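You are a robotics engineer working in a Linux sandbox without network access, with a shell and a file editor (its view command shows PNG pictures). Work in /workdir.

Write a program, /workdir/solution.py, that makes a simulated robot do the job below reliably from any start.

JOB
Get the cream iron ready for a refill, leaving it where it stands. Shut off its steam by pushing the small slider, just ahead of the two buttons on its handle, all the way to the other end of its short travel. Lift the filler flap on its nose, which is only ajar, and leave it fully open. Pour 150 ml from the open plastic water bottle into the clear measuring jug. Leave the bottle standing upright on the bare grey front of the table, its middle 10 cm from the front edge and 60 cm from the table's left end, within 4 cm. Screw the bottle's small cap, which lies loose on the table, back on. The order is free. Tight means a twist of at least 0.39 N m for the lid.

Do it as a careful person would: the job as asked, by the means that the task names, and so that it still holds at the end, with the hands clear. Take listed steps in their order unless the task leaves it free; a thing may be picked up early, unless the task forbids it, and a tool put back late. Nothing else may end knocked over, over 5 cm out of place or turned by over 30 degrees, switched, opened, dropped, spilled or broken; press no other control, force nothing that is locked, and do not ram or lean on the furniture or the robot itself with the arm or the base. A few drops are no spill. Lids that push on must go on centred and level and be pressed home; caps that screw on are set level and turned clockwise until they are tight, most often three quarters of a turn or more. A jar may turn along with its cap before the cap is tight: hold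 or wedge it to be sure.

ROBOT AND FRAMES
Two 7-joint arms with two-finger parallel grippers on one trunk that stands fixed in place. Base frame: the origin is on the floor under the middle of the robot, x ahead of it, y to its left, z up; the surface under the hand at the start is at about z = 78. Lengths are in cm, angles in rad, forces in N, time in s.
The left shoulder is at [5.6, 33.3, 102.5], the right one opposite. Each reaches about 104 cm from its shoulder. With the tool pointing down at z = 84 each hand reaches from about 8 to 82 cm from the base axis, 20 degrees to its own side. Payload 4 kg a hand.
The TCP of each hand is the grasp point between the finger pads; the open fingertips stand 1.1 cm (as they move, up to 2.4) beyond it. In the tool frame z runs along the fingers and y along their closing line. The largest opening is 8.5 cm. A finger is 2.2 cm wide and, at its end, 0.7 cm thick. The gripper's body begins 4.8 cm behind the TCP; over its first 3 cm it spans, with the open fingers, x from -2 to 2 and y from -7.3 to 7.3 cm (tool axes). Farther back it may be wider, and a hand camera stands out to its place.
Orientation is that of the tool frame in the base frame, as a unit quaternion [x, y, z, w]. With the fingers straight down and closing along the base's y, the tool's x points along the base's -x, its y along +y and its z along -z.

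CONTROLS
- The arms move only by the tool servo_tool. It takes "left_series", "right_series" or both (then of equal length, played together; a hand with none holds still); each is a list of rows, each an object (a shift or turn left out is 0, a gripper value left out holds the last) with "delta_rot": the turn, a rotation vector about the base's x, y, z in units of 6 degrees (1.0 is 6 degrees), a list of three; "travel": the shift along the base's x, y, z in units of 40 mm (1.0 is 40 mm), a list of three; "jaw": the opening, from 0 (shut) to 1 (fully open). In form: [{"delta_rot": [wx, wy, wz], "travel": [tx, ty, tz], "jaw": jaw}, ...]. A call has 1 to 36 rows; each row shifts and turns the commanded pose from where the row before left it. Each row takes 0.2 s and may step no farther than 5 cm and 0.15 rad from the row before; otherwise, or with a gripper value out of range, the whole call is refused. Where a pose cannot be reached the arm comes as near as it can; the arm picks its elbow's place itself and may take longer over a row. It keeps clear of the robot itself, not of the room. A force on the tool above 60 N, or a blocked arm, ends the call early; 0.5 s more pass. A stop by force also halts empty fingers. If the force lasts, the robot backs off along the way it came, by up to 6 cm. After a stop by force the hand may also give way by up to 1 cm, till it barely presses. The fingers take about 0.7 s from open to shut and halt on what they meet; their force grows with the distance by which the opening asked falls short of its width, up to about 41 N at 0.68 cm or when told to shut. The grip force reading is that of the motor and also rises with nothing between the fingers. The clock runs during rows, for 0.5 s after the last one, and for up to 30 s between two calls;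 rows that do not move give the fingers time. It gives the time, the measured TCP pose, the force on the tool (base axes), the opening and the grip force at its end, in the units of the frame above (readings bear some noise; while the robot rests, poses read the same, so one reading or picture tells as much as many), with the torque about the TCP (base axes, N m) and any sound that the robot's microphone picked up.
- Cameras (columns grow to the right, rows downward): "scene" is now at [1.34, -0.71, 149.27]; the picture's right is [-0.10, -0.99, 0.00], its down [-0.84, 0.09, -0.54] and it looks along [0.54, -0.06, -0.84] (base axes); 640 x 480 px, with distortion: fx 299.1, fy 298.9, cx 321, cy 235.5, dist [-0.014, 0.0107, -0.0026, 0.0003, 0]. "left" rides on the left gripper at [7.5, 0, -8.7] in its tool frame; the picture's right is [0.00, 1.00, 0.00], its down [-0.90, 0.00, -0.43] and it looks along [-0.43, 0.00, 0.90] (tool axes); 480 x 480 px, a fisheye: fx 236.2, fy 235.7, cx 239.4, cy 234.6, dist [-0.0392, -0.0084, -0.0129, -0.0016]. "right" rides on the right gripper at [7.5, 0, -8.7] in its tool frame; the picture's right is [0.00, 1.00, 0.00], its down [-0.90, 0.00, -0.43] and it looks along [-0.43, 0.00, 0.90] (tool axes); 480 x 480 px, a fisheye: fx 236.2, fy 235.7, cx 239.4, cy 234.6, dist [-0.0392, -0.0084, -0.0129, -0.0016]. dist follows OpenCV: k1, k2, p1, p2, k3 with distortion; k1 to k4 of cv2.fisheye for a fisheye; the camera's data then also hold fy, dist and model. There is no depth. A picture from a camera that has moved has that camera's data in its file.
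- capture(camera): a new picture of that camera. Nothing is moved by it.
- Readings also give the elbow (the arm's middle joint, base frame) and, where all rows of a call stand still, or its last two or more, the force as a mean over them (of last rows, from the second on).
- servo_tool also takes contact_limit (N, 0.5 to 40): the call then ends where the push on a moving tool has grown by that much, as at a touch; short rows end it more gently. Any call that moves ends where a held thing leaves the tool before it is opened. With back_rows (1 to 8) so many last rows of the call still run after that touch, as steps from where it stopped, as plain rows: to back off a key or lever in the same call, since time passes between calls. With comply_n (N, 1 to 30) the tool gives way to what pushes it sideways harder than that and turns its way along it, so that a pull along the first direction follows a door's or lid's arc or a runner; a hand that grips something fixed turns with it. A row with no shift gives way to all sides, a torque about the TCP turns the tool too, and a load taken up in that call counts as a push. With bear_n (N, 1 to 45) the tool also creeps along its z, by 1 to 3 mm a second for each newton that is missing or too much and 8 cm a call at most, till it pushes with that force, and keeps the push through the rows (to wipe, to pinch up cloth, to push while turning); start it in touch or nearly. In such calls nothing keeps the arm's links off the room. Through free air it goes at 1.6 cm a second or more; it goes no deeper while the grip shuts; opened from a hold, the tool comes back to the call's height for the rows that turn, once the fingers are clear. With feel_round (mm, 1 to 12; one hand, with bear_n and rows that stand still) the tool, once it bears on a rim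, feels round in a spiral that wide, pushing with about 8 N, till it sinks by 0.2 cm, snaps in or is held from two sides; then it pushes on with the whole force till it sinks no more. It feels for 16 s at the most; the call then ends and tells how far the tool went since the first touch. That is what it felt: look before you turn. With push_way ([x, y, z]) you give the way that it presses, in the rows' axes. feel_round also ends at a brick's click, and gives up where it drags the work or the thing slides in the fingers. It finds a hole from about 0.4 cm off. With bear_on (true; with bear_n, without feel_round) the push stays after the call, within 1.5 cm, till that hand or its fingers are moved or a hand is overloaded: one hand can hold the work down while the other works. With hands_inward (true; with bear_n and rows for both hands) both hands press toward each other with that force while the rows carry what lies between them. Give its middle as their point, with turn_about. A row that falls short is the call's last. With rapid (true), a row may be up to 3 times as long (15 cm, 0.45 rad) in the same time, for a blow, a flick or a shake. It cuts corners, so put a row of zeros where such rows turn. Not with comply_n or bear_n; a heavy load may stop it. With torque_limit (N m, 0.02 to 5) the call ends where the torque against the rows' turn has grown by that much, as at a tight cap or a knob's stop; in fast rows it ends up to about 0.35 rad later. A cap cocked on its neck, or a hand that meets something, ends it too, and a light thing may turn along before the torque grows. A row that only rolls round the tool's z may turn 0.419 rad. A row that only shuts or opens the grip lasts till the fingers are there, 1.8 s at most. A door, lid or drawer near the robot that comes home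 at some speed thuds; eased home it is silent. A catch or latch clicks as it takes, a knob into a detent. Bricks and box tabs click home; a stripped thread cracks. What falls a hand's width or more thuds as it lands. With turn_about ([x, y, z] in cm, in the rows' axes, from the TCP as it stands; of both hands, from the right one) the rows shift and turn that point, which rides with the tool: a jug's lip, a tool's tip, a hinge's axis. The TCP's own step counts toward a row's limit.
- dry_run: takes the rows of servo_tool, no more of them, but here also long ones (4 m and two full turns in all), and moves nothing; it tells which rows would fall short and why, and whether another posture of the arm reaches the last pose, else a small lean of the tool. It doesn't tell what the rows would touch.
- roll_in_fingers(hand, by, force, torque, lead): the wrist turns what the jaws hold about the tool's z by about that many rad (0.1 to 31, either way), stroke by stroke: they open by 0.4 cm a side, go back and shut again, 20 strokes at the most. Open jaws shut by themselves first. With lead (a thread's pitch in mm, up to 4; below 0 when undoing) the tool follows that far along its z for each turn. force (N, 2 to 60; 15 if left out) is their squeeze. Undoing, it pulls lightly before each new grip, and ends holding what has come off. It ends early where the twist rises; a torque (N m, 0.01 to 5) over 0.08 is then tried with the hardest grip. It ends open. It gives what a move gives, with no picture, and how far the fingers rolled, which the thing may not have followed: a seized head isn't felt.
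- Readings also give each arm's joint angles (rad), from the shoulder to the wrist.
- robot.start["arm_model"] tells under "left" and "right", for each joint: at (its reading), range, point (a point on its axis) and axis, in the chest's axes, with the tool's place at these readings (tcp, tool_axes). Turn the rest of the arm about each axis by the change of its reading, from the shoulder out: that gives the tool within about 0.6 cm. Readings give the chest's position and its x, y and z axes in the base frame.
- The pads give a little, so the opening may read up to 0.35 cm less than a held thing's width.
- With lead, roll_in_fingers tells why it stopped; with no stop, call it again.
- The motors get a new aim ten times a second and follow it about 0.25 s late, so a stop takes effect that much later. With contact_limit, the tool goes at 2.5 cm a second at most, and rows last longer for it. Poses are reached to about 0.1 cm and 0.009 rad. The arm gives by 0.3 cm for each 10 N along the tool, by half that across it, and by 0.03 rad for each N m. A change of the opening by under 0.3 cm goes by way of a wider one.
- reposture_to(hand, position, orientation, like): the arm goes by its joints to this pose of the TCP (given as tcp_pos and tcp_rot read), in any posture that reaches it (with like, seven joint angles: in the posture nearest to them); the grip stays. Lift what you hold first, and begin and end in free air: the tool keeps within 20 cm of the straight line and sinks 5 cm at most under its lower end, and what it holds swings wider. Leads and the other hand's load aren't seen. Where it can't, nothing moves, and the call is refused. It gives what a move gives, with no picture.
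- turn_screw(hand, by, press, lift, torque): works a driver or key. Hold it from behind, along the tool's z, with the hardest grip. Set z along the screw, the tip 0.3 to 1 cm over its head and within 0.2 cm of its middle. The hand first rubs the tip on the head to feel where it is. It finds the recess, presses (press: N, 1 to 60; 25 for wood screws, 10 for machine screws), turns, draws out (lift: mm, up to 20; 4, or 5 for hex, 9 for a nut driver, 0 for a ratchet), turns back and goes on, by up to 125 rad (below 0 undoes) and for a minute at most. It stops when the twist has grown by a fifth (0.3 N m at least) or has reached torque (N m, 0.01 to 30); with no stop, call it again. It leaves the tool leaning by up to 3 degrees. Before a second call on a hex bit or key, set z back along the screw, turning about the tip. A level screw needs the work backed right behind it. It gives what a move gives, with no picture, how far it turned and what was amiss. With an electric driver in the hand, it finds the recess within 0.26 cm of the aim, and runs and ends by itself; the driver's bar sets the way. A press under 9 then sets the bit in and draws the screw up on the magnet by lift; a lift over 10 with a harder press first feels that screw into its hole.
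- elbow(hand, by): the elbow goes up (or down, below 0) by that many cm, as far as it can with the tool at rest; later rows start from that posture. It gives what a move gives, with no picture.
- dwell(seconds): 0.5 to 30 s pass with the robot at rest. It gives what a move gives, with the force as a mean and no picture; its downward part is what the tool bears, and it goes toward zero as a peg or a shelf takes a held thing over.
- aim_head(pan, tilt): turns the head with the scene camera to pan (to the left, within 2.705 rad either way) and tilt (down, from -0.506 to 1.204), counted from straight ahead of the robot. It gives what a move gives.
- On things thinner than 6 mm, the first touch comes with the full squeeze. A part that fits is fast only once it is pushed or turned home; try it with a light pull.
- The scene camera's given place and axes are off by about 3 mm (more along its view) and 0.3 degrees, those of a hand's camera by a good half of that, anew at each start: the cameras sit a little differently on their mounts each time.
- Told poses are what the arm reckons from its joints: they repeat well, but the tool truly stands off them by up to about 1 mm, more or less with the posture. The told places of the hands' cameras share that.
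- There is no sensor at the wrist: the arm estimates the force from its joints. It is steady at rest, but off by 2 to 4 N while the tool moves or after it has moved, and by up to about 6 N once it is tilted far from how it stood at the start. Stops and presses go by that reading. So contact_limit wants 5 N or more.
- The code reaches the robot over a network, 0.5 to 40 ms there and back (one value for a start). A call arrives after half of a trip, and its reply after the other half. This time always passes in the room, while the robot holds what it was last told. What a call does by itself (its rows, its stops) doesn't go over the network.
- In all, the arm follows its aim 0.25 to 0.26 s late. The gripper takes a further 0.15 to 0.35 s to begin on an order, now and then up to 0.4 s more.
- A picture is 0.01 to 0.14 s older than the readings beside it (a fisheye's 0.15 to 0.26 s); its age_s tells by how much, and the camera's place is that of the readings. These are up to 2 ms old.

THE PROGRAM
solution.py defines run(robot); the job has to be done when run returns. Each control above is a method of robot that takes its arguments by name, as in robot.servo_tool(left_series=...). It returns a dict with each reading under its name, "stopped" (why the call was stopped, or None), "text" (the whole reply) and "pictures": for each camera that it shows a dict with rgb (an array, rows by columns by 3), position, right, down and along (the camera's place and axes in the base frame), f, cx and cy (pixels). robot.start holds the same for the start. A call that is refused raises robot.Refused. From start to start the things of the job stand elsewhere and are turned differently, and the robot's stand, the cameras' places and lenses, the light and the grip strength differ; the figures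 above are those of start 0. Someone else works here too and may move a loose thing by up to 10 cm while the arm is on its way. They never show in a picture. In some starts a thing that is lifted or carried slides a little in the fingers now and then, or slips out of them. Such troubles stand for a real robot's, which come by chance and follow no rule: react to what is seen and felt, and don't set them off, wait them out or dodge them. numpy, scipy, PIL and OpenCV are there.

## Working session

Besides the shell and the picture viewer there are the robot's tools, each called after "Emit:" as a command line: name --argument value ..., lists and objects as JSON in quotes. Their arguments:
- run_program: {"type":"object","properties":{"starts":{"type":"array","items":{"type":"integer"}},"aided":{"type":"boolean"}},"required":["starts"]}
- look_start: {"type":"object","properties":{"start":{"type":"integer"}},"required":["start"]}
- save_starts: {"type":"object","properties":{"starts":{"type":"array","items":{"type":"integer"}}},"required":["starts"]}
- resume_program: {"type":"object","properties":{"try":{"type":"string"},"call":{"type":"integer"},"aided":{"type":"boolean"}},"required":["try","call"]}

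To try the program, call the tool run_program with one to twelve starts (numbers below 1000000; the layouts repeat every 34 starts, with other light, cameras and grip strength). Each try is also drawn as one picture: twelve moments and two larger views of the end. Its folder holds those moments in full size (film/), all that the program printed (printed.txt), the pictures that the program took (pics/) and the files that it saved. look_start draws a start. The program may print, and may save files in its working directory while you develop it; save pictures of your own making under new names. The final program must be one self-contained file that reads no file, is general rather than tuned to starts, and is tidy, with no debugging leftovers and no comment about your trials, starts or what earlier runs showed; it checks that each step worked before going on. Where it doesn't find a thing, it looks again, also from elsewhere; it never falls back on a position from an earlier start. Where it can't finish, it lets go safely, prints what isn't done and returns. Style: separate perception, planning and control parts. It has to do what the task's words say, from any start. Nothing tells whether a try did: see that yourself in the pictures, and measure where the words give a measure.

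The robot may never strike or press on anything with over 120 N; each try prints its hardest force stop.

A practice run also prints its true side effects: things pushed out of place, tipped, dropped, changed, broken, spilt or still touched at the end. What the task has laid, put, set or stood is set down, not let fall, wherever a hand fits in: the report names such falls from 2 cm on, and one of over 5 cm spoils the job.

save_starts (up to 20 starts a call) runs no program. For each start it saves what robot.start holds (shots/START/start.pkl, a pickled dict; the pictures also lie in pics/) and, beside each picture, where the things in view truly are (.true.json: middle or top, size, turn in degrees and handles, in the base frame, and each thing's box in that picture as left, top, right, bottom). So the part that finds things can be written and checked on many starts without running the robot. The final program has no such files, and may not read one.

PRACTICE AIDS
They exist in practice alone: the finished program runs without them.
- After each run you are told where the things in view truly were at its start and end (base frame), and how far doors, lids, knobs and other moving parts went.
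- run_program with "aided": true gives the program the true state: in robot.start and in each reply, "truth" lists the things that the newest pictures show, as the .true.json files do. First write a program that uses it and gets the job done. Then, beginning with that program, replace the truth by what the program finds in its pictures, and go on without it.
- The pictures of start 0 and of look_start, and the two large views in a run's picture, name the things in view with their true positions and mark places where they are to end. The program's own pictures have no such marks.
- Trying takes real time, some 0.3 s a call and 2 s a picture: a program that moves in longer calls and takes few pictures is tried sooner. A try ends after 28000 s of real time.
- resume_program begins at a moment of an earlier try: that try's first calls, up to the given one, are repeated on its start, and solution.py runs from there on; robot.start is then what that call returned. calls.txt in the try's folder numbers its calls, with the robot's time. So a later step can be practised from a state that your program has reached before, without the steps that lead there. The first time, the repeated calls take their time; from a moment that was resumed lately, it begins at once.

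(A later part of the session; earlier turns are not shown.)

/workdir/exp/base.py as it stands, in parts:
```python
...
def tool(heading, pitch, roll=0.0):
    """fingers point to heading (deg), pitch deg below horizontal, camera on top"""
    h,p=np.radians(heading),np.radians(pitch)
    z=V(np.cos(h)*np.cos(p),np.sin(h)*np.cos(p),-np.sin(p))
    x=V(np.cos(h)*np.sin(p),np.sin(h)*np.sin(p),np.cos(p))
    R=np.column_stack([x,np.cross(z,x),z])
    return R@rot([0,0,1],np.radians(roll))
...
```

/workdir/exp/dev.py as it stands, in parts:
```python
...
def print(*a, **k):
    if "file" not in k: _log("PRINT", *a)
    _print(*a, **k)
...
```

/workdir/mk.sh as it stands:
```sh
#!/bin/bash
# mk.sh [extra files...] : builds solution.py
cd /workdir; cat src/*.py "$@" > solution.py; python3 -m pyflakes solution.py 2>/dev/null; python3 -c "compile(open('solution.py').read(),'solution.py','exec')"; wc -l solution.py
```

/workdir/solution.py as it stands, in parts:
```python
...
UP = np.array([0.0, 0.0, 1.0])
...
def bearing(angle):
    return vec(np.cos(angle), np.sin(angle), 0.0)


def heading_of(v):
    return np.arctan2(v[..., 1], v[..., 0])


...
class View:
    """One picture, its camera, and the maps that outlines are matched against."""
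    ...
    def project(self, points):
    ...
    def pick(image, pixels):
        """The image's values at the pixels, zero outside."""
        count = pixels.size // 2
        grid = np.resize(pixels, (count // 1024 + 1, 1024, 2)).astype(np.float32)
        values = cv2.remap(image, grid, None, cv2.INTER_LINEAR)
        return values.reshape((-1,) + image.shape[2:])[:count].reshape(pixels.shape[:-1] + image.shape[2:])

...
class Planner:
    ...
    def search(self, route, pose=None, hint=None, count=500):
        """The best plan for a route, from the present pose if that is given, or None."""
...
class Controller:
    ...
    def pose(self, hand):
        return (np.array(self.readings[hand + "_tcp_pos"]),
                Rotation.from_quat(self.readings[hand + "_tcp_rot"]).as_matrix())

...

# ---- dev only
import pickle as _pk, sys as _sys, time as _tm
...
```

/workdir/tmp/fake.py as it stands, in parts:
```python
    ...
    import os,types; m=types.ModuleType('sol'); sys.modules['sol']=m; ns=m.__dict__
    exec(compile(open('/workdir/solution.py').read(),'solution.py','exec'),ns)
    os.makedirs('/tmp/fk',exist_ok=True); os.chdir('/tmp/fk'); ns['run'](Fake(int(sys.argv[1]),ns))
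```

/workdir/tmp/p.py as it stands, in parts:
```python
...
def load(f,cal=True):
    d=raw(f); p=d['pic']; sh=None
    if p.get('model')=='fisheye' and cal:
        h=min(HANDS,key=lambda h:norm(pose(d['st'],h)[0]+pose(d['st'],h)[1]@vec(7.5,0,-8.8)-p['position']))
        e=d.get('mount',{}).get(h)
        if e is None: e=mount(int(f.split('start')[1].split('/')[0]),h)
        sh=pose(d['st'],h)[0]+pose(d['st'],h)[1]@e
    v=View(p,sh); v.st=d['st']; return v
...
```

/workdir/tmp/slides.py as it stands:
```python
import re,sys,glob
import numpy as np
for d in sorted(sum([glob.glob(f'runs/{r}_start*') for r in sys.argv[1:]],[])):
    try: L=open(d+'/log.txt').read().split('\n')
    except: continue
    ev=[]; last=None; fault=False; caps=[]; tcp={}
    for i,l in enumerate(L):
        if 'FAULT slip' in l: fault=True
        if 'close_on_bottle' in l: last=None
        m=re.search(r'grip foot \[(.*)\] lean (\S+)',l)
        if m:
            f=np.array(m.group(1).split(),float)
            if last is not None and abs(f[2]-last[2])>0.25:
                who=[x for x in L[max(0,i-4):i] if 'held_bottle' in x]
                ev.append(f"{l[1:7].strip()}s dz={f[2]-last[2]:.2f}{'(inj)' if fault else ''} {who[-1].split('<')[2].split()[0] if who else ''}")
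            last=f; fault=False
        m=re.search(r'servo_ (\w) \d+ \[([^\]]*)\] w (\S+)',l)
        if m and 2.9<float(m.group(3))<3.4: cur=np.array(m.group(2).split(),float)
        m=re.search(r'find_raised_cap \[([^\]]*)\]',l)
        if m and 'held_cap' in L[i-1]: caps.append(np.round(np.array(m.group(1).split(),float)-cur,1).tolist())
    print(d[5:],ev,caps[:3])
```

Emit:
run_program --starts '[137,139,140,149,150,151,152,153,154,155,156,157]' --aided true

```text
start 137: the program ran to its end; ended at 342 s after 211 calls; force stops 0; side effects: none; picture: runs/019_start137/film.png
truly, at the start (base frame, cm): iron's filler flap middle [79.1, 8.9, 88.7], turned to 20.0 degrees (shut 0.0, open 100.0); water bottle middle [27.4, -2.0, 88.6], turned -129.0 degrees; measuring jug middle [34.2, -30.1, 85.2], turned -145.0 degrees; bare front of the table top [37.0, -1.0, 78.0], turned -90.0 degrees; lid middle [34.0, 27.0, 78.6], turned -90.0 degrees
truly, at the end (base frame, cm): iron's steam slider middle [75.8, 7.3, 91.2], slid to -0.0 (shut 0.0, open 0.8); iron's filler flap middle [78.6, 8.6, 92.2], turned to 100.0 degrees (shut 0.0, open 100.0); water bottle middle [31.7, 4.2, 88.6], turned -97.0 degrees; measuring jug middle [34.2, -30.1, 85.2], turned -145.0 degrees; bare front of the table top [37.0, -1.0, 78.0], turned -90.0 degrees; lid middle [31.7, 4.2, 99.0], turned 7.0 degrees
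truly, parts that move: iron's filler flap turns from 0 (shut) to 100 (open) degrees: 20 at the start, 19.7 to 100 on the way, 100 at the end; iron's steam slider slides from 0 (shut) to 8 (open) mm: 8 at the start, -0 to 8 on the way, -0 at the end; iron's steam burst button slides from 0 (shut) to 3 (open) mm: -0 at the start, -0 to -0 on the way, -0 at the end; iron's spray button slides from 0 (shut) to 3 (open) mm: -0 at the start, -0 to -0 on the way, -0 at the end; iron's heat dial turns from 0 (shut) to 270 (open) degrees: 0 at the start, 0 to 0 on the way, 0 at the end
Poured about 147 ml.
The job is done.

start 139: the program ran to its end; ended at 356 s after 212 calls; force stops 0; side effects: none; picture: runs/019_start139/film.png
truly, at the start (base frame, cm): iron's filler flap middle [79.1, 3.9, 88.7], turned to 20.0 degrees (shut 0.0, open 100.0); water bottle middle [45.0, -2.8, 88.6], turned -125.0 degrees; measuring jug middle [42.3, -21.4, 85.2], turned 92.0 degrees; bare front of the table top [37.0, -6.0, 78.0], turned -90.0 degrees; lid middle [34.0, 22.0, 78.6], turned -90.0 degrees
truly, at the end (base frame, cm): iron's steam slider middle [75.9, 2.4, 91.2], slid to -0.0 (shut 0.0, open 0.8); iron's filler flap middle [78.7, 3.7, 92.2], turned to 100.0 degrees (shut 0.0, open 100.0); water bottle middle [31.3, 0.1, 88.6], turned -127.0 degrees; measuring jug middle [42.3, -21.4, 85.2], turned 92.0 degrees; bare front of the table top [37.0, -6.0, 78.0], turned -90.0 degrees; lid middle [31.3, 0.1, 99.0], turned 3.0 degrees
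truly, parts that move: iron's filler flap turns from 0 (shut) to 100 (open) degrees: 20 at the start, 19.8 to 100 on the way, 100 at the end; iron's steam slider slides from 0 (shut) to 8 (open) mm: 8 at the start, -0 to 8 on the way, -0 at the end; iron's steam burst button slides from 0 (shut) to 3 (open) mm: -0 at the start, -0 to -0 on the way, -0 at the end; iron's spray button slides from 0 (shut) to 3 (open) mm: -0 at the start, -0 to -0 on the way, -0 at the end; iron's heat dial turns from 0 (shut) to 270 (open) degrees: 0 at the start, 0 to 0 on the way, 0 at the end
Poured about 149 ml.
The job is done.

start 140: the program ran to its end; ended at 394 s after 228 calls; force stops 0; side effects: none; picture: runs/019_start140/film.png
truly, at the start (base frame, cm): iron's filler flap middle [84.1, 3.9, 88.7], turned to 20.0 degrees (shut 0.0, open 100.0); water bottle middle [50.4, 2.0, 88.6], turned 81.0 degrees; measuring jug middle [37.3, -18.5, 85.2], turned 147.0 degrees; bare front of the table top [42.0, -6.0, 78.0], turned -90.0 degrees; lid middle [39.0, 22.0, 78.6], turned -90.0 degrees
truly, at the end (base frame, cm): iron's steam slider middle [80.9, 2.4, 91.2], slid to -0.0 (shut 0.0, open 0.8); iron's filler flap middle [83.7, 3.7, 92.2], turned to 100.0 degrees (shut 0.0, open 100.0); water bottle middle [37.0, 0.1, 88.6], turned 78.0 degrees; measuring jug middle [37.3, -18.5, 85.2], turned 147.0 degrees; bare front of the table top [42.0, -6.0, 78.0], turned -90.0 degrees; lid middle [37.0, 0.1, 99.0], turned -4.0 degrees
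truly, parts that move: iron's filler flap turns from 0 (shut) to 100 (open) degrees: 20 at the start, 19.7 to 100 on the way, 100 at the end; iron's steam slider slides from 0 (shut) to 8 (open) mm: 8 at the start, -0 to 8 on the way, -0 at the end; iron's steam burst button slides from 0 (shut) to 3 (open) mm: -0 at the start, -0 to -0 on the way, -0 at the end; iron's spray button slides from 0 (shut) to 3 (open) mm: -0 at the start, -0 to -0 on the way, -0 at the end; iron's heat dial turns from 0 (shut) to 270 (open) degrees: 0 at the start, 0 to 0 on the way, 0 at the end
Poured about 149 ml.
The job is done.

start 149: the program ran to its end; ended at 345 s after 209 calls; force stops 0; side effects: none; picture: runs/019_start149/film.png
truly, at the start (base frame, cm): iron's filler flap middle [79.1, 3.9, 88.7], turned to 20.0 degrees (shut 0.0, open 100.0); water bottle middle [47.0, 2.7, 88.6], turned 163.0 degrees; measuring jug middle [33.2, -40.0, 85.2], turned -165.0 degrees; bare front of the table top [37.0, -6.0, 78.0], turned -90.0 degrees; lid middle [34.0, 22.0, 78.6], turned -90.0 degrees; iron's heat dial middle [67.7, -1.5, 85.3], turned to 0.0 degrees (shut 0.0, open 270.0); iron's spray button middle [72.6, -0.3, 91.7], slid to -0.0 (shut 0.0, open 0.3); iron's steam burst button middle [71.8, 1.5, 91.7], slid to -0.0 (shut 0.0, open 0.3)
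truly, at the end (base frame, cm): iron's steam slider middle [75.8, 2.4, 91.2], slid to -0.0 (shut 0.0, open 0.8); iron's filler flap middle [78.6, 3.7, 92.2], turned to 100.0 degrees (shut 0.0, open 100.0); water bottle middle [31.7, -1.1, 88.6], turned 143.0 degrees; measuring jug middle [33.2, -40.0, 85.2], turned -165.0 degrees; bare front of the table top [37.0, -6.0, 78.0], turned -90.0 degrees; lid middle [31.7, -1.1, 99.0], turned -5.0 degrees
truly, parts that move: iron's filler flap turns from 0 (shut) to 100 (open) degrees: 20 at the start, 19.8 to 100 on the way, 100 at the end; iron's heat dial turns from 0 (shut) to 270 (open) degrees: 0 at the start, 0 to 0 on the way, 0 at the end; iron's spray button slides from 0 (shut) to 3 (open) mm: -0 at the start, -0 to -0 on the way, -0 at the end; iron's steam burst button slides from 0 (shut) to 3 (open) mm: -0 at the start, -0 to -0 on the way, -0 at the end; iron's steam slider slides from 0 (shut) to 8 (open) mm: 8 at the start, -0 to 8 on the way, -0 at the end
Poured about 150 ml.
The job is done.

start 150: the program ran to its end; ended at 356 s after 205 calls; force stops 0; side effects: none; picture: runs/019_start150/film.png
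truly, at the start (base frame, cm): iron's filler flap middle [79.1, 8.9, 88.7], turned to 20.0 degrees (shut 0.0, open 100.0); water bottle middle [42.8, 3.6, 88.6], turned 89.0 degrees; measuring jug middle [36.6, -26.6, 85.2], turned 9.0 degrees; bare front of the table top [37.0, -1.0, 78.0], turned -90.0 degrees; lid middle [34.0, 27.0, 78.6], turned -90.0 degrees; iron's spray button middle [72.6, 4.7, 91.7], slid to -0.0 (shut 0.0, open 0.3); iron's heat dial middle [67.7, 3.5, 85.3], turned to 0.0 degrees (shut 0.0, open 270.0); iron's steam burst button middle [71.8, 6.5, 91.7], slid to -0.0 (shut 0.0, open 0.3); steam iron middle [70.0, 4.5, 85.1], turned 26.0 degrees
truly, at the end (base frame, cm): iron's steam slider middle [76.0, 7.4, 91.2], slid to -0.0 (shut 0.0, open 0.8); iron's filler flap middle [78.7, 8.7, 92.2], turned to 100.0 degrees (shut 0.0, open 100.0); water bottle middle [31.5, 4.8, 88.6], turned 69.0 degrees; measuring jug middle [36.6, -26.6, 85.2], turned 9.0 degrees; bare front of the table top [37.0, -1.0, 78.0], turned -90.0 degrees; lid middle [31.5, 4.8, 99.0], turned 2.0 degrees
truly, parts that move: iron's filler flap turns from 0 (shut) to 100 (open) degrees: 20 at the start, 19.7 to 100 on the way, 100 at the end; iron's spray button slides from 0 (shut) to 3 (open) mm: -0 at the start, -0 to -0 on the way, -0 at the end; iron's heat dial turns from 0 (shut) to 270 (open) degrees: 0 at the start, 0 to 0 on the way, 0 at the end; iron's steam burst button slides from 0 (shut) to 3 (open) mm: -0 at the start, -0 to -0 on the way, -0 at the end; iron's steam slider slides from 0 (shut) to 8 (open) mm: 8 at the start, -0 to 8 on the way, -0 at the end
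Poured about 148 ml.
The job is done.

start 151: the program ran to its end; ended at 379 s after 226 calls; force stops 0; side effects: none; picture: runs/019_start151/film.png
truly, at the start (base frame, cm): iron's filler flap middle [79.1, 3.9, 88.7], turned to 20.0 degrees (shut 0.0, open 100.0); water bottle middle [44.2, 0.9, 88.6], turned -177.0 degrees; measuring jug middle [36.4, -29.7, 85.2], turned -16.0 degrees; bare front of the table top [37.0, -6.0, 78.0], turned -90.0 degrees; lid middle [34.0, 22.0, 78.6], turned -90.0 degrees
truly, at the end (base frame, cm): iron's steam slider middle [76.0, 2.4, 91.2], slid to -0.0 (shut 0.0, open 0.8); iron's filler flap middle [78.7, 3.7, 92.2], turned to 100.0 degrees (shut 0.0, open 100.0); water bottle middle [32.0, 0.4, 88.6], turned -173.0 degrees; measuring jug middle [36.4, -29.7, 85.2], turned -16.0 degrees; bare front of the table top [37.0, -6.0, 78.0], turned -90.0 degrees; lid middle [32.0, 0.4, 99.0], turned 1.0 degrees
truly, parts that move: iron's filler flap turns from 0 (shut) to 100 (open) degrees: 20 at the start, 19.7 to 100 on the way, 100 at the end; iron's steam slider slides from 0 (shut) to 8 (open) mm: 8 at the start, -0 to 8 on the way, -0 at the end; iron's steam burst button slides from 0 (shut) to 3 (open) mm: -0 at the start, -0 to -0 on the way, -0 at the end; iron's spray button slides from 0 (shut) to 3 (open) mm: -0 at the start, -0 to -0 on the way, -0 at the end; iron's heat dial turns from 0 (shut) to 270 (open) degrees: 0 at the start, 0 to 0 on the way, 0 at the end
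Poured about 152 ml.
The job is done.

start 152: the program ran to its end; ended at 367 s after 209 calls; force stops 0; side effects: none; picture: runs/019_start152/film.png
truly, at the start (base frame, cm): iron's filler flap middle [84.1, 3.9, 88.7], turned to 20.0 degrees (shut 0.0, open 100.0); water bottle middle [50.3, 17.5, 88.6], turned -125.0 degrees; measuring jug middle [35.1, -30.3, 85.2], turned -60.0 degrees; bare front of the table top [42.0, -6.0, 78.0], turned -90.0 degrees; lid middle [39.0, 22.0, 78.6], turned -90.0 degrees
truly, at the end (base frame, cm): iron's steam slider middle [80.9, 2.3, 91.2], slid to -0.0 (shut 0.0, open 0.8); iron's filler flap middle [83.6, 3.6, 92.2], turned to 100.0 degrees (shut 0.0, open 100.0); water bottle middle [36.8, 1.0, 88.6], turned -132.0 degrees; measuring jug middle [35.1, -30.3, 85.2], turned -60.0 degrees; bare front of the table top [42.0, -6.0, 78.0], turned -90.0 degrees; lid middle [36.8, 1.0, 99.0], turned 3.0 degrees
truly, parts that move: iron's filler flap turns from 0 (shut) to 100 (open) degrees: 20 at the start, 19.8 to 100 on the way, 100 at the end; iron's steam slider slides from 0 (shut) to 8 (open) mm: 8 at the start, -0 to 8 on the way, -0 at the end; iron's steam burst button slides from 0 (shut) to 3 (open) mm: -0 at the start, -0 to -0 on the way, -0 at the end; iron's heat dial turns from 0 (shut) to 270 (open) degrees: 0 at the start, 0 to 0 on the way, 0 at the end; iron's spray button slides from 0 (shut) to 3 (open) mm: -0 at the start, -0 to -0 on the way, -0 at the end
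Poured about 150 ml.
The job is done.

start 153: the program ran to its end; ended at 425 s after 226 calls; force stops 0; side effects: none; picture: runs/019_start153/film.png
truly, at the start (base frame, cm): iron's filler flap middle [79.1, 8.9, 88.7], turned to 20.0 degrees (shut 0.0, open 100.0); water bottle middle [41.4, 22.0, 88.6], turned 94.0 degrees; measuring jug middle [40.7, -20.8, 85.2], turned 150.0 degrees; bare front of the table top [37.0, -1.0, 78.0], turned -90.0 degrees; iron's steam burst button middle [71.8, 6.5, 91.7], slid to -0.0 (shut 0.0, open 0.3); iron's spray button middle [72.6, 4.7, 91.7], slid to -0.0 (shut 0.0, open 0.3); iron's heat dial middle [67.7, 3.5, 85.3], turned to 0.0 degrees (shut 0.0, open 270.0); steam iron middle [70.0, 4.6, 85.1], turned 26.0 degrees; lid middle [34.0, 27.0, 78.6], turned -90.0 degrees
truly, at the end (base frame, cm): iron's steam slider middle [75.8, 7.3, 91.2], slid to -0.0 (shut 0.0, open 0.8); iron's filler flap middle [78.6, 8.7, 92.2], turned to 100.0 degrees (shut 0.0, open 100.0); water bottle middle [31.5, 5.2, 88.6], turned 63.0 degrees; measuring jug middle [40.7, -20.8, 85.2], turned 150.0 degrees; bare front of the table top [37.0, -1.0, 78.0], turned -90.0 degrees; lid middle [31.5, 5.2, 99.0], turned 2.0 degrees
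truly, parts that move: iron's filler flap turns from 0 (shut) to 100 (open) degrees: 20 at the start, 19.8 to 100 on the way, 100 at the end; iron's steam burst button slides from 0 (shut) to 3 (open) mm: -0 at the start, -0 to -0 on the way, -0 at the end; iron's spray button slides from 0 (shut) to 3 (open) mm: -0 at the start, -0 to -0 on the way, -0 at the end; iron's heat dial turns from 0 (shut) to 270 (open) degrees: 0 at the start, 0 to 0 on the way, 0 at the end; iron's steam slider slides from 0 (shut) to 8 (open) mm: 8 at the start, -0 to 8 on the way, -0 at the end
Poured about 148 ml.
The job is done.

start 154: the program ran to its end; ended at 375 s after 216 calls; force stops 0; side effects: none; picture: runs/019_start154/film.png
truly, at the start (base frame, cm): iron's filler flap middle [84.1, 3.9, 88.7], turned to 20.0 degrees (shut 0.0, open 100.0); water bottle middle [44.4, -22.2, 88.6], turned -76.0 degrees; measuring jug middle [43.4, -53.2, 85.2], turned 50.0 degrees; bare front of the table top [42.0, -6.0, 78.0], turned -90.0 degrees; lid middle [39.0, 22.0, 78.6], turned -90.0 degrees
truly, at the end (base frame, cm): iron's steam slider middle [80.7, 2.2, 91.2], slid to -0.0 (shut 0.0, open 0.8); iron's filler flap middle [83.4, 3.5, 92.2], turned to 100.0 degrees (shut 0.0, open 100.0); water bottle middle [36.3, 0.2, 88.6], turned -96.0 degrees; measuring jug middle [43.4, -53.2, 85.2], turned 50.0 degrees; bare front of the table top [42.0, -6.0, 78.0], turned -90.0 degrees; lid middle [36.3, 0.2, 99.0], turned 6.0 degrees
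truly, parts that move: iron's filler flap turns from 0 (shut) to 100 (open) degrees: 20 at the start, 19.8 to 100 on the way, 100 at the end; iron's steam slider slides from 0 (shut) to 8 (open) mm: 8 at the start, -0 to 8 on the way, -0 at the end; iron's steam burst button slides from 0 (shut) to 3 (open) mm: -0 at the start, -0 to -0 on the way, -0 at the end; iron's spray button slides from 0 (shut) to 3 (open) mm: -0 at the start, -0 to -0 on the way, -0 at the end; iron's heat dial turns from 0 (shut) to 270 (open) degrees: 0 at the start, 0 to 0 on the way, 0 at the end
Poured about 154 ml.
The job is done.

start 155: the program ran to its end; ended at 338 s after 206 calls; force stops 0; side effects: none; picture: runs/019_start155/film.png
truly, at the start (base frame, cm): iron's filler flap middle [84.1, 3.9, 88.7], turned to 20.0 degrees (shut 0.0, open 100.0); water bottle middle [52.4, 11.8, 88.6], turned -86.0 degrees; measuring jug middle [50.1, -11.3, 85.2], turned 96.0 degrees; bare front of the table top [42.0, -6.0, 78.0], turned -90.0 degrees; lid middle [39.0, 22.0, 78.6], turned -90.0 degrees
truly, at the end (base frame, cm): iron's steam slider middle [80.9, 2.3, 91.2], slid to -0.0 (shut 0.0, open 0.8); iron's filler flap middle [83.6, 3.7, 92.2], turned to 100.0 degrees (shut 0.0, open 100.0); water bottle middle [36.8, 0.1, 88.6], turned -83.0 degrees; measuring jug middle [50.1, -11.3, 85.2], turned 96.0 degrees; bare front of the table top [42.0, -6.0, 78.0], turned -90.0 degrees; lid middle [36.8, 0.1, 99.0], turned 5.0 degrees
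truly, parts that move: iron's filler flap turns from 0 (shut) to 100 (open) degrees: 20 at the start, 19.8 to 100 on the way, 100 at the end; iron's steam slider slides from 0 (shut) to 8 (open) mm: 8 at the start, -0 to 8 on the way, -0 at the end; iron's steam burst button slides from 0 (shut) to 3 (open) mm: -0 at the start, -0 to -0 on the way, -0 at the end; iron's spray button slides from 0 (shut) to 3 (open) mm: -0 at the start, -0 to -0 on the way, -0 at the end; iron's heat dial turns from 0 (shut) to 270 (open) degrees: 0 at the start, 0 to 0 on the way, 0 at the end
Poured about 150 ml.
The job is done.

start 156: the program ran to its end; ended at 390 s after 211 calls; force stops 0; side effects: none; picture: runs/019_start156/film.png
truly, at the start (base frame, cm): iron's filler flap middle [79.1, 8.9, 88.7], turned to 20.0 degrees (shut 0.0, open 100.0); water bottle middle [48.0, 4.6, 88.6], turned -165.0 degrees; measuring jug middle [42.4, -17.3, 85.2], turned 119.0 degrees; bare front of the table top [37.0, -1.0, 78.0], turned -90.0 degrees; lid middle [34.0, 27.0, 78.6], turned -90.0 degrees; iron's spray button middle [72.6, 4.7, 91.7], slid to -0.0 (shut 0.0, open 0.3); iron's heat dial middle [67.7, 3.5, 85.3], turned to 0.0 degrees (shut 0.0, open 270.0); iron's steam burst button middle [71.8, 6.5, 91.7], slid to -0.0 (shut 0.0, open 0.3); steam iron middle [70.0, 4.5, 85.1], turned 26.0 degrees
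truly, at the end (base frame, cm): iron's steam slider middle [75.8, 7.4, 91.2], slid to -0.0 (shut 0.0, open 0.8); iron's filler flap middle [78.6, 8.7, 92.2], turned to 100.0 degrees (shut 0.0, open 100.0); water bottle middle [32.1, 5.7, 88.6], turned 164.0 degrees; measuring jug middle [42.4, -17.3, 85.2], turned 119.0 degrees; bare front of the table top [37.0, -1.0, 78.0], turned -90.0 degrees; lid middle [32.1, 5.7, 99.0], turned 1.0 degrees
truly, parts that move: iron's filler flap turns from 0 (shut) to 100 (open) degrees: 20 at the start, 19.8 to 100 on the way, 100 at the end; iron's spray button slides from 0 (shut) to 3 (open) mm: -0 at the start, -0 to -0 on the way, -0 at the end; iron's heat dial turns from 0 (shut) to 270 (open) degrees: 0 at the start, 0 to 0 on the way, 0 at the end; iron's steam burst button slides from 0 (shut) to 3 (open) mm: -0 at the start, -0 to -0 on the way, -0 at the end; iron's steam slider slides from 0 (shut) to 8 (open) mm: 8 at the start, -0 to 8 on the way, -0 at the end
Poured about 149 ml.
The job is done.

start 157: the program ran to its end; ended at 347 s after 207 calls; force stops 0; side effects: none; picture: runs/019_start157/film.png
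truly, at the start (base frame, cm): iron's filler flap middle [84.1, 3.9, 88.7], turned to 20.0 degrees (shut 0.0, open 100.0); water bottle middle [46.6, 27.1, 88.6], turned -4.0 degrees; measuring jug middle [43.3, -22.9, 85.2], turned -160.0 degrees; bare front of the table top [42.0, -6.0, 78.0], turned -90.0 degrees; iron's heat dial middle [72.7, -1.5, 85.3], turned to 0.0 degrees (shut 0.0, open 270.0); iron's steam burst button middle [76.8, 1.5, 91.7], slid to -0.0 (shut 0.0, open 0.3); iron's spray button middle [77.6, -0.3, 91.7], slid to -0.0 (shut 0.0, open 0.3); lid middle [39.0, 22.0, 78.6], turned -90.0 degrees; steam iron middle [75.0, -0.4, 85.1], turned 26.0 degrees
truly, at the end (base frame, cm): iron's steam slider middle [80.9, 2.3, 91.2], slid to -0.0 (shut 0.0, open 0.8); iron's filler flap middle [83.6, 3.6, 92.2], turned to 100.0 degrees (shut 0.0, open 100.0); water bottle middle [36.3, -0.2, 88.6], turned -64.0 degrees; measuring jug middle [43.3, -22.9, 85.2], turned -160.0 degrees; bare front of the table top [42.0, -6.0, 78.0], turned -90.0 degrees; lid middle [36.3, -0.2, 99.0], turned 0.0 degrees
truly, parts that move: iron's filler flap turns from 0 (shut) to 100 (open) degrees: 20 at the start, 19.7 to 100 on the way, 100 at the end; iron's heat dial turns from 0 (shut) to 270 (open) degrees: 0 at the start, 0 to 0 on the way, 0 at the end; iron's steam burst button slides from 0 (shut) to 3 (open) mm: -0 at the start, -0 to -0 on the way, -0 at the end; iron's spray button slides from 0 (shut) to 3 (open) mm: -0 at the start, -0 to -0 on the way, -0 at the end; iron's steam slider slides from 0 (shut) to 8 (open) mm: 8 at the start, -0 to 8 on the way, -0 at the end
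Poured about 156 ml.
The job is done.
```

```bash
cd /workdir; for d in runs/019_*; do echo "== $d $(grep -E "TIP|HOLD|VOLUME" $d/log.txt | sed 's/^\[[^]]*\] //' | tr '\n' '|' | sed 's/keeps/k/g;s/VOLUME/V/g;s/amount/a/g;s/TIP [0-9.]* k [0-9.]* way [-0-9.]*//g;s/HOLD [0-9.]*//g')"; grep -c REJECTED $d/log.txt; grep slider_travel $d/log.txt | awk '{printf "%s ", $(NF-2)}'; echo; done; python3 tmp/slides.py '019_start*' 2>&1 | tail; python3 - <<'EOF'
import glob,pickle,numpy as np,cv2
ims=[]
for s in (137,154,157,152):
    f=sorted(glob.glob(f'/workdir/runs/019_start{s}/p*.pkl'))[-1]
    d=pickle.load(open(f,'rb')); im=np.array(d['pic']['rgb']); print(f,d['chain'])
    im=cv2.resize(im,None,fx=1.5,fy=1.5); cv2.putText(im,str(s),(10,40),0,1,(255,0,0),2); ims.append(im)
cv2.imwrite('/workdir/tmp/peek19.png',np.vstack([np.hstack(ims[:2]),np.hstack(ims[2:])])[...,::-1])
EOF
```

```text
== runs/019_start137 V 418.8| a 126.0 bias 21.6| k 245.1 hold 3.33|V 291.2| a 22.3 bias 19.6| k 245.9 hold 3.85|V 271.5|
0
0.020 0.800 
== runs/019_start139 V 417.7| a 126.0 bias 21.9| k 247.1 hold 3.54|V 288.7| a 21.0 bias 18.3| k 250.4 hold 7.4|V 268.7|
0
-0.020 0.740 
== runs/019_start140 V 418.3| a 126.0 bias 23.4| k 250.9 hold 3.92|V 291.5| a 23.2 bias 22.5| k 250.4 hold 7.4|V 276.1| a 7.8 bias 25.4| k 245.2 hold 7.4|V 269.3|
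0
-0.040 0.780 
== runs/019_start149 V 417.5| a 126.0 bias 22.9| k 251.3 hold 3.99|V 293.0| a 25.5 bias 24.7| k 237.4 hold 3.3|V 267.5|
0
-0.080 0.760 
== runs/019_start150 V 417.7| a 126.0 bias 21.5| k 249.4 hold 3.69|V 285.0| a 17.3 bias 13.7| k 249.9 hold 3.11|V 269.6|
0
-0.080 0.780 
== runs/019_start151 V 418.6| a 126.0 bias 18.9| k 259.7 hold 4.35|V 281.9| a 13.4 bias 7.1| k 260.0 hold 4.32|V 280.1| a 11.5 bias 19.9| k 253.8 hold 7.4|V 266.5|
0
-0.040 0.800 
== runs/019_start152 V 418.3| a 126.0 bias 22.3| k 248.4 hold 3.63|V 284.1| a 15.8 bias 12.7| k 255.9 hold 7.4|V 268.4|
0
-0.020 0.760 
== runs/019_start153 V 417.7| a 126.0 bias 12.0| k 265.0 hold 4.25|V 281.9| a 14.2 bias 1.0| k 269.7 hold 7.4|V 277.0| a 9.3 bias 7.2| k 264.4 hold 7.4|V 269.6|
0
-0.040 0.760 
== runs/019_start154 V 417.7| a 126.0 bias 22.2| k 250.7 hold 3.85|V 286.8| a 19.1 bias 16.6| k 249.6 hold 4.89|V 264.1|
0
-0.060 0.760 
== runs/019_start155 V 417.7| a 126.0 bias 22.2| k 245.5 hold 3.45|V 296.7| a 29.0 bias 28.1| k 230.6 hold 2.71|V 267.8|
0
-0.080 0.820 
== runs/019_start156 V 417.7| a 126.0 bias 13.2| k 256.9 hold 3.63|V 295.8| a 28.0 bias 18.0| k 243.0 hold 3.1|V 269.0|
1
-0.060 0.800 
== runs/019_start157 V 417.2| a 126.0 bias 23.2| k 247.5 hold 3.71|V 293.6| a 26.4 bias 26.1| k 241.3 hold 7.4|V 261.0|
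0
-0.100 0.740 
/workdir/runs/019_start137/p062_left.pkl ['_peek_jug', 'run', '<module>', '_run_code']
/workdir/runs/019_start154/p062_left.pkl ['_peek_jug', 'run', '<module>', '_run_code']
/workdir/runs/019_start157/p062_right.pkl ['_peek_jug', 'run', '<module>', '_run_code']
/workdir/runs/019_start152/p062_right.pkl ['_peek_jug', 'run', '<module>', '_run_code']
```

View /workdir/tmp/peek19.png

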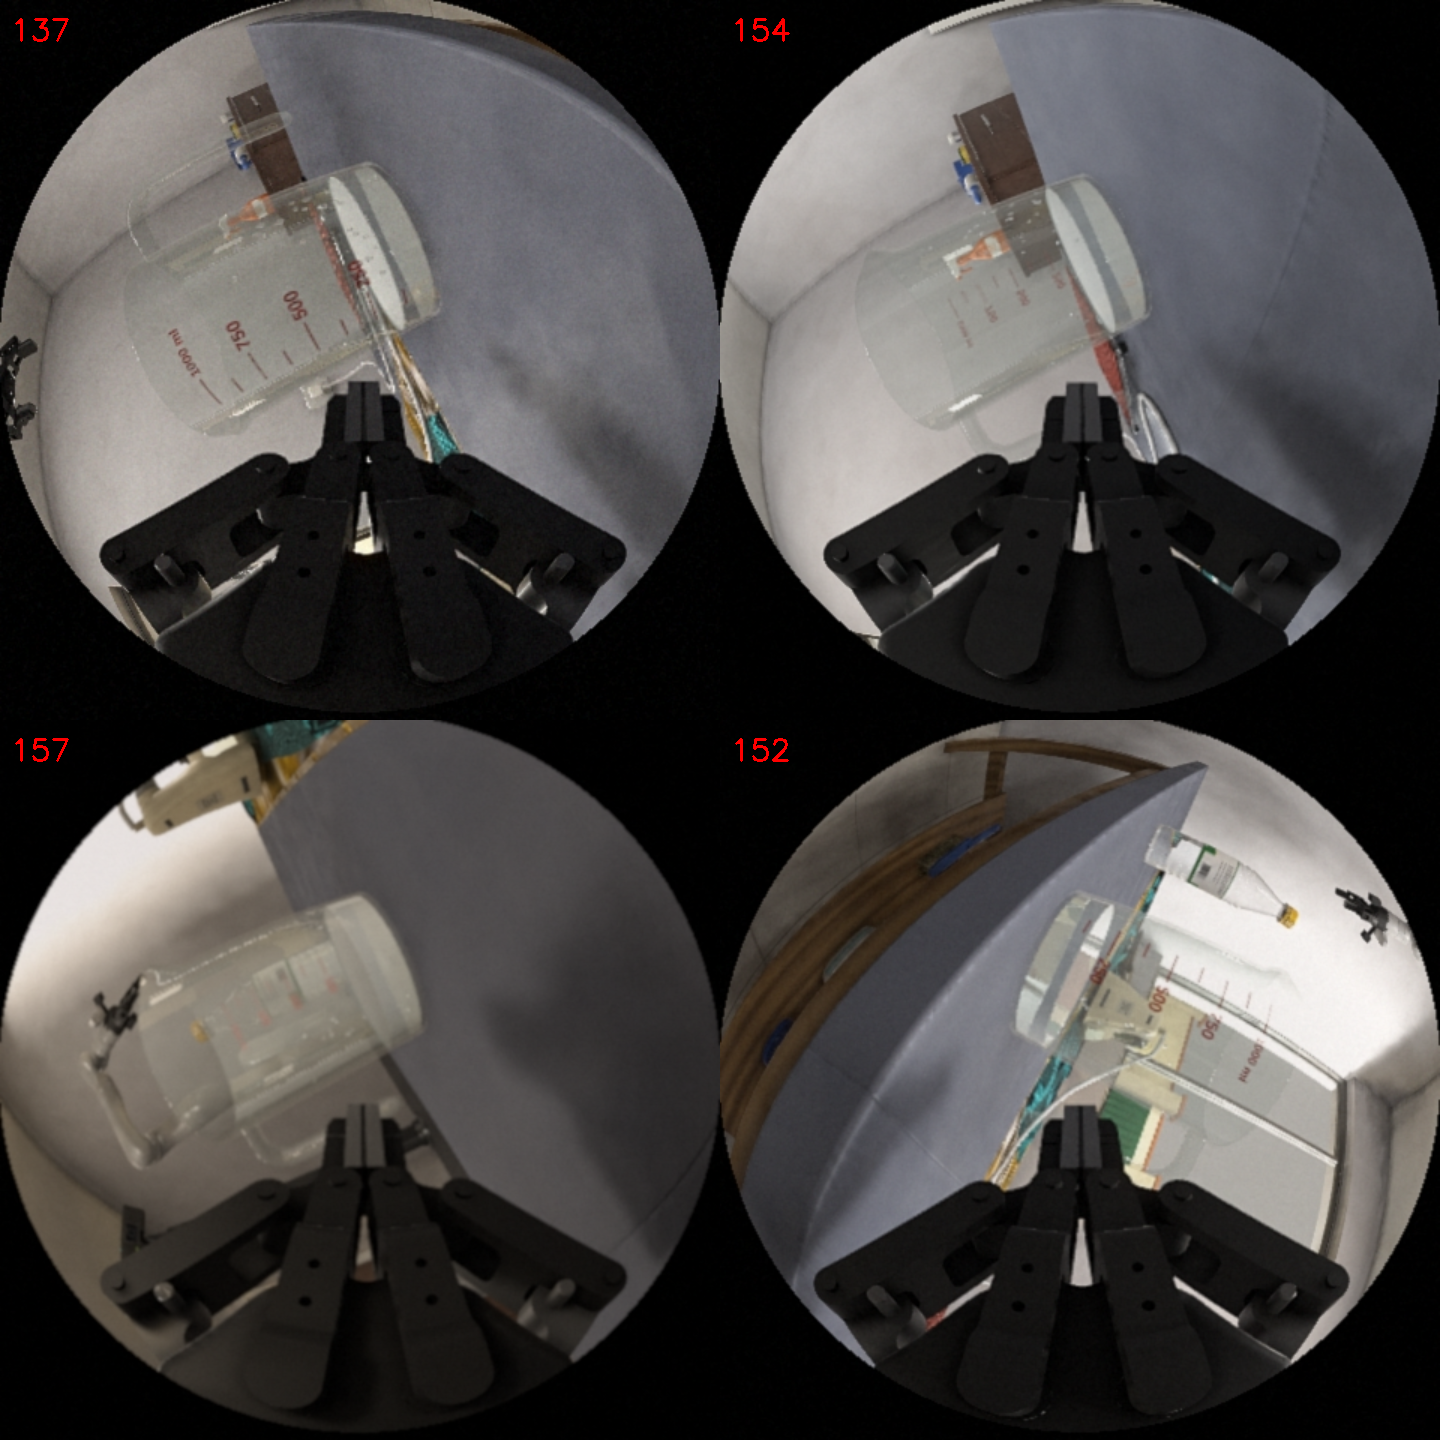

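```bash
cd /workdir; grep -B3 -A3 REJECTED runs/019_start156/log.txt | cut -c1-170; cat tmp/slides.py; python3 - <<'EOF'
import glob,pickle,numpy as np,cv2
exec(open('/workdir/solution.py').read().split('# ---- dev only')[0])
outs=[]
for s in (137,152):
    f=sorted(glob.glob(f'/workdir/runs/019_start{s}/p*.pkl'))[-1]
    d=pickle.load(open(f,'rb')); st=d['st']; hand=f.split('_')[-1][:-4]
    tcp=np.array(st[hand+'_tcp_pos']); tool=Rotation.from_quat(st[hand+'_tcp_rot']).as_matrix()
    v=View(d['pic'],tcp+tool@d['mount'][hand])
    J=[t for t in st['truth'] if t['name']=='measuring jug'][0]; foot=np.array([*J['centre'][:2],78.0])
    face=heading_of(v.pos-foot)
    a=face+np.linspace(-1.3,1.3,500); z=np.linspace(14,0,840)
    r=np.interp(z,[0.5,14.5],[4.9,6.0])
    P=foot+r[:,None,None]*bearing(a)[None]+z[:,None,None]*UP
    im=View.pick(v.rgb,v.project(P)); im=np.clip((im-im.min())/(np.quantile(im,0.99)-im.min())*255,0,255).astype(np.uint8).copy()
    for h in range(14):
        y=int((14-h)*60); cv2.line(im,(0,y),(20,y),(255,0,0),1); cv2.putText(im,str(h),(22,y+4),0,0.5,(255,0,0),1)
    outs.append(im)
cv2.imwrite('/workdir/tmp/peek19b.png',np.hstack(outs)[...,::-1])
EOF
```

```text
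[ 362.8  1340] p061_right vantages<survey<check_bottle
[ 362.8  1340]    find_bottle [32.13  5.99 78.  ] score 0.73/0.5 
[ 362.8  1341]    find_jug [ 43.13 -18.26  78.  ] score 0.62/0.42 
[ 362.8  1341]    find_handle 2.100 score 0.98/1.0 REJECTED
[ 362.8  1341]    find_iron Iron([74.77  7.17 91.5 ],28.6) score 0.79/0.35 
[ 366.1  1345] p062_scene vantages<survey<check_bottle
[ 367.6  1347]    find_handle 2.070 score 1.14/1.0 
import re,sys,glob
import numpy as np
for d in sorted(sum([glob.glob(f'runs/{r}_start*') for r in sys.argv[1:]],[])):
    try: L=open(d+'/log.txt').read().split('\n')
    except: continue
    ev=[]; last=None; fault=False; caps=[]; tcp={}
    for i,l in enumerate(L):
        if 'FAULT slip' in l: fault=True
        if 'close_on_bottle' in l: last=None
        m=re.search(r'grip foot \[(.*)\] lean (\S+)',l)
        if m:
            f=np.array(m.group(1).split(),float)
            if last is not None and abs(f[2]-last[2])>0.25:
                who=[x for x in L[max(0,i-4):i] if 'held_bottle' in x]
                ev.append(f"{l[1:7].strip()}s dz={f[2]-last[2]:.2f}{'(inj)' if fault else ''} {who[-1].split('<')[2].split()[0] if who else ''}")
            last=f; fault=False
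        m=re.search(r'servo_ (\w) \d+ \[([^\]]*)\] w (\S+)',l)
        if m and 2.9<float(m.group(3))<3.4: cur=np.array(m.group(2).split(),float)
        m=re.search(r'find_raised_cap \[([^\]]*)\]',l)
        if m and 'held_cap' in L[i-1]: caps.append(np.round(np.array(m.group(1).split(),float)-cur,1).tolist())
    print(d[5:],ev,caps[:3])
```

View /workdir/tmp/peek19b.png

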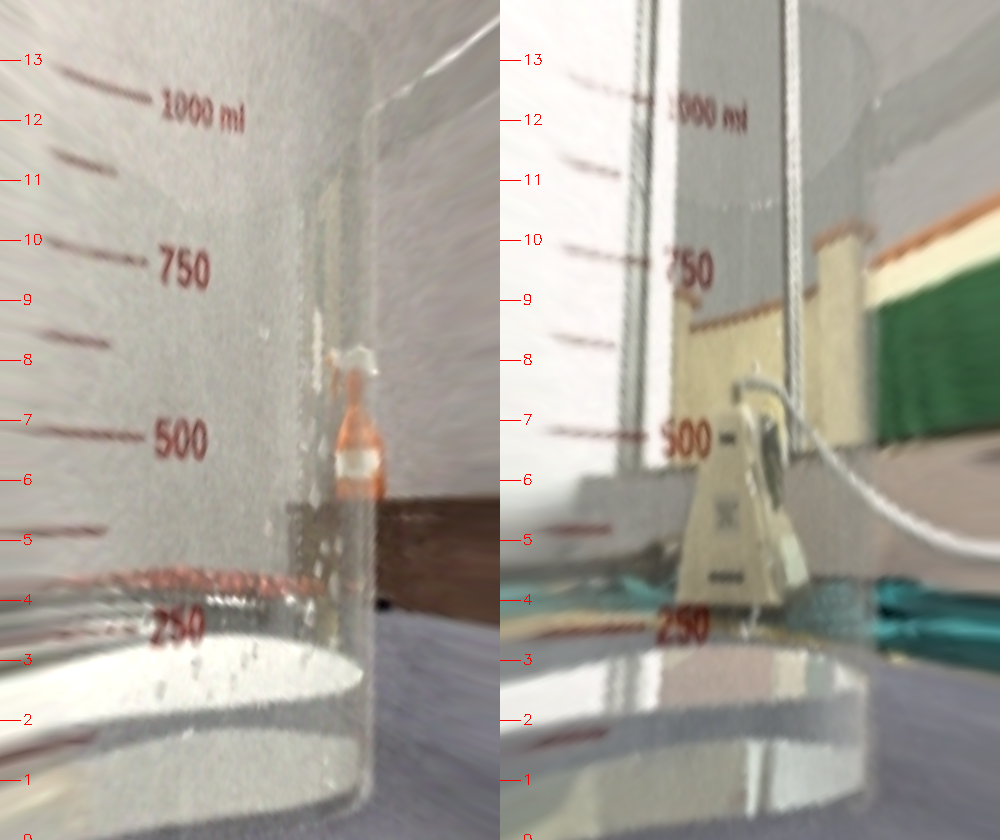

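```bash
cd /workdir; python3 tmp/slides.py 019 | cut -c1-200; ./mk.sh; python3 -m pyflakes solution.py; awk 'length>125{print FILENAME": "FNR": "length}' src/*.py; python3 - <<'EOF'
import ast,re
s=open('/workdir/solution.py').read(); t=ast.parse(s)
names=set()
for n in ast.walk(t):
    if isinstance(n,(ast.FunctionDef,ast.ClassDef)): names.add(n.name)
    if isinstance(n,ast.Name) and isinstance(n.ctx,ast.Store) and n.id.isupper(): names.add(n.id)
    if isinstance(n,ast.Attribute) and isinstance(n.ctx,ast.Store): names.add(n.attr)
print('once:',[n for n in names if len(re.findall(r'\b'+n+r'\b',s))<2])
print([l for l in s.split('\n') if re.search(r'trial|start \d|run \d|truth|debug|open\(|TODO',l,re.I)])
EOF
```

```text
019_start137 [] [[0.1, -0.1, -2.3], [-0.0, -0.0, -2.4]]
019_start139 [] [[-0.1, -0.0, -2.4], [-0.0, 0.1, -2.1]]
019_start140 [] [[0.0, 0.0, -2.4], [0.1, 0.1, -2.2]]
019_start149 [] [[-0.1, 0.0, -2.2], [0.1, 0.1, -2.0]]
019_start150 [] [[0.1, -0.0, -2.2], [0.1, 0.0, -2.2]]
019_start151 [] [[0.3, 0.0, -2.2], [0.2, 0.1, -2.1]]
019_start152 [] [[-0.0, 0.1, -2.4], [0.0, 0.1, -2.4]]
019_start153 [] [[0.1, 0.2, -2.2], [0.0, 0.0, -2.3]]
019_start154 [] [[0.0, -0.1, -2.4], [0.0, -0.1, -2.4]]
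019_start155 [] [[-0.0, 0.0, -2.3], [0.0, -0.0, -2.3]]
019_start156 [] [[-0.0, 0.1, -2.4], [0.1, 0.1, -2.2]]
019_start157 ['132.3s dz=-0.53 check_grip'] [[0.0, 0.2, -2.3], [-0.0, 0.1, -2.4]]
1939 solution.py
src/b_perception.py: 280: 130
src/b_perception.py: 294: 129
src/b_perception.py: 346: 139
src/b_perception.py: 390: 134
src/b_perception.py: 410: 148
src/b_perception.py: 411: 139
src/b_perception.py: 439: 129
src/b_perception.py: 440: 146
src/b_perception.py: 470: 129
src/b_perception.py: 510: 137
src/c_plan.py: 189: 129
src/c_plan.py: 201: 132
src/c_plan.py: 235: 127
src/c_plan.py: 259: 129
src/d_routes.py: 173: 127
src/d_routes.py: 196: 134
src/d_routes.py: 210: 126
src/d_routes.py: 244: 129
src/d_routes.py: 245: 130
src/d_routes.py: 262: 132
src/e_control.py: 70: 126
src/e_control.py: 78: 127
src/f_job.py: 59: 139
src/f_job.py: 143: 131
src/f_job.py: 305: 128
src/f_job.py: 536: 137
src/f_job.py: 555: 130
once: ['__add__', '__getitem__']
['class Trials:', '        return Trials(*(field[rows] for field in vars(self).values()))', '        return Trials(*map(np.concatenate, zip(vars(self).values(), vars(other).values())))', '            trials = Trials(cost, choices, np.concatenate([postures, passed_by], axis=1), parents)', '            found = trials if found is None else found + trials', '        trials = Trials(np.zeros(1), np.empty((1, 0)), self.posture[None, None], np.zeros(1, int))', '            trials = self.extend(trials, route[:depth + 1], pose, hint, count)', '            if not len(trials.cost):', '                 for legs in self.lay_out(route, pose, trials.choices[:1])[0][1:]]', '        return Plan(self.arm.hand, dict(zip(names, trials.choices[0])), parts, list(trials.postures[0, 1:]), trials.cost[0])']
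python3.13: No module named pyflakes
```

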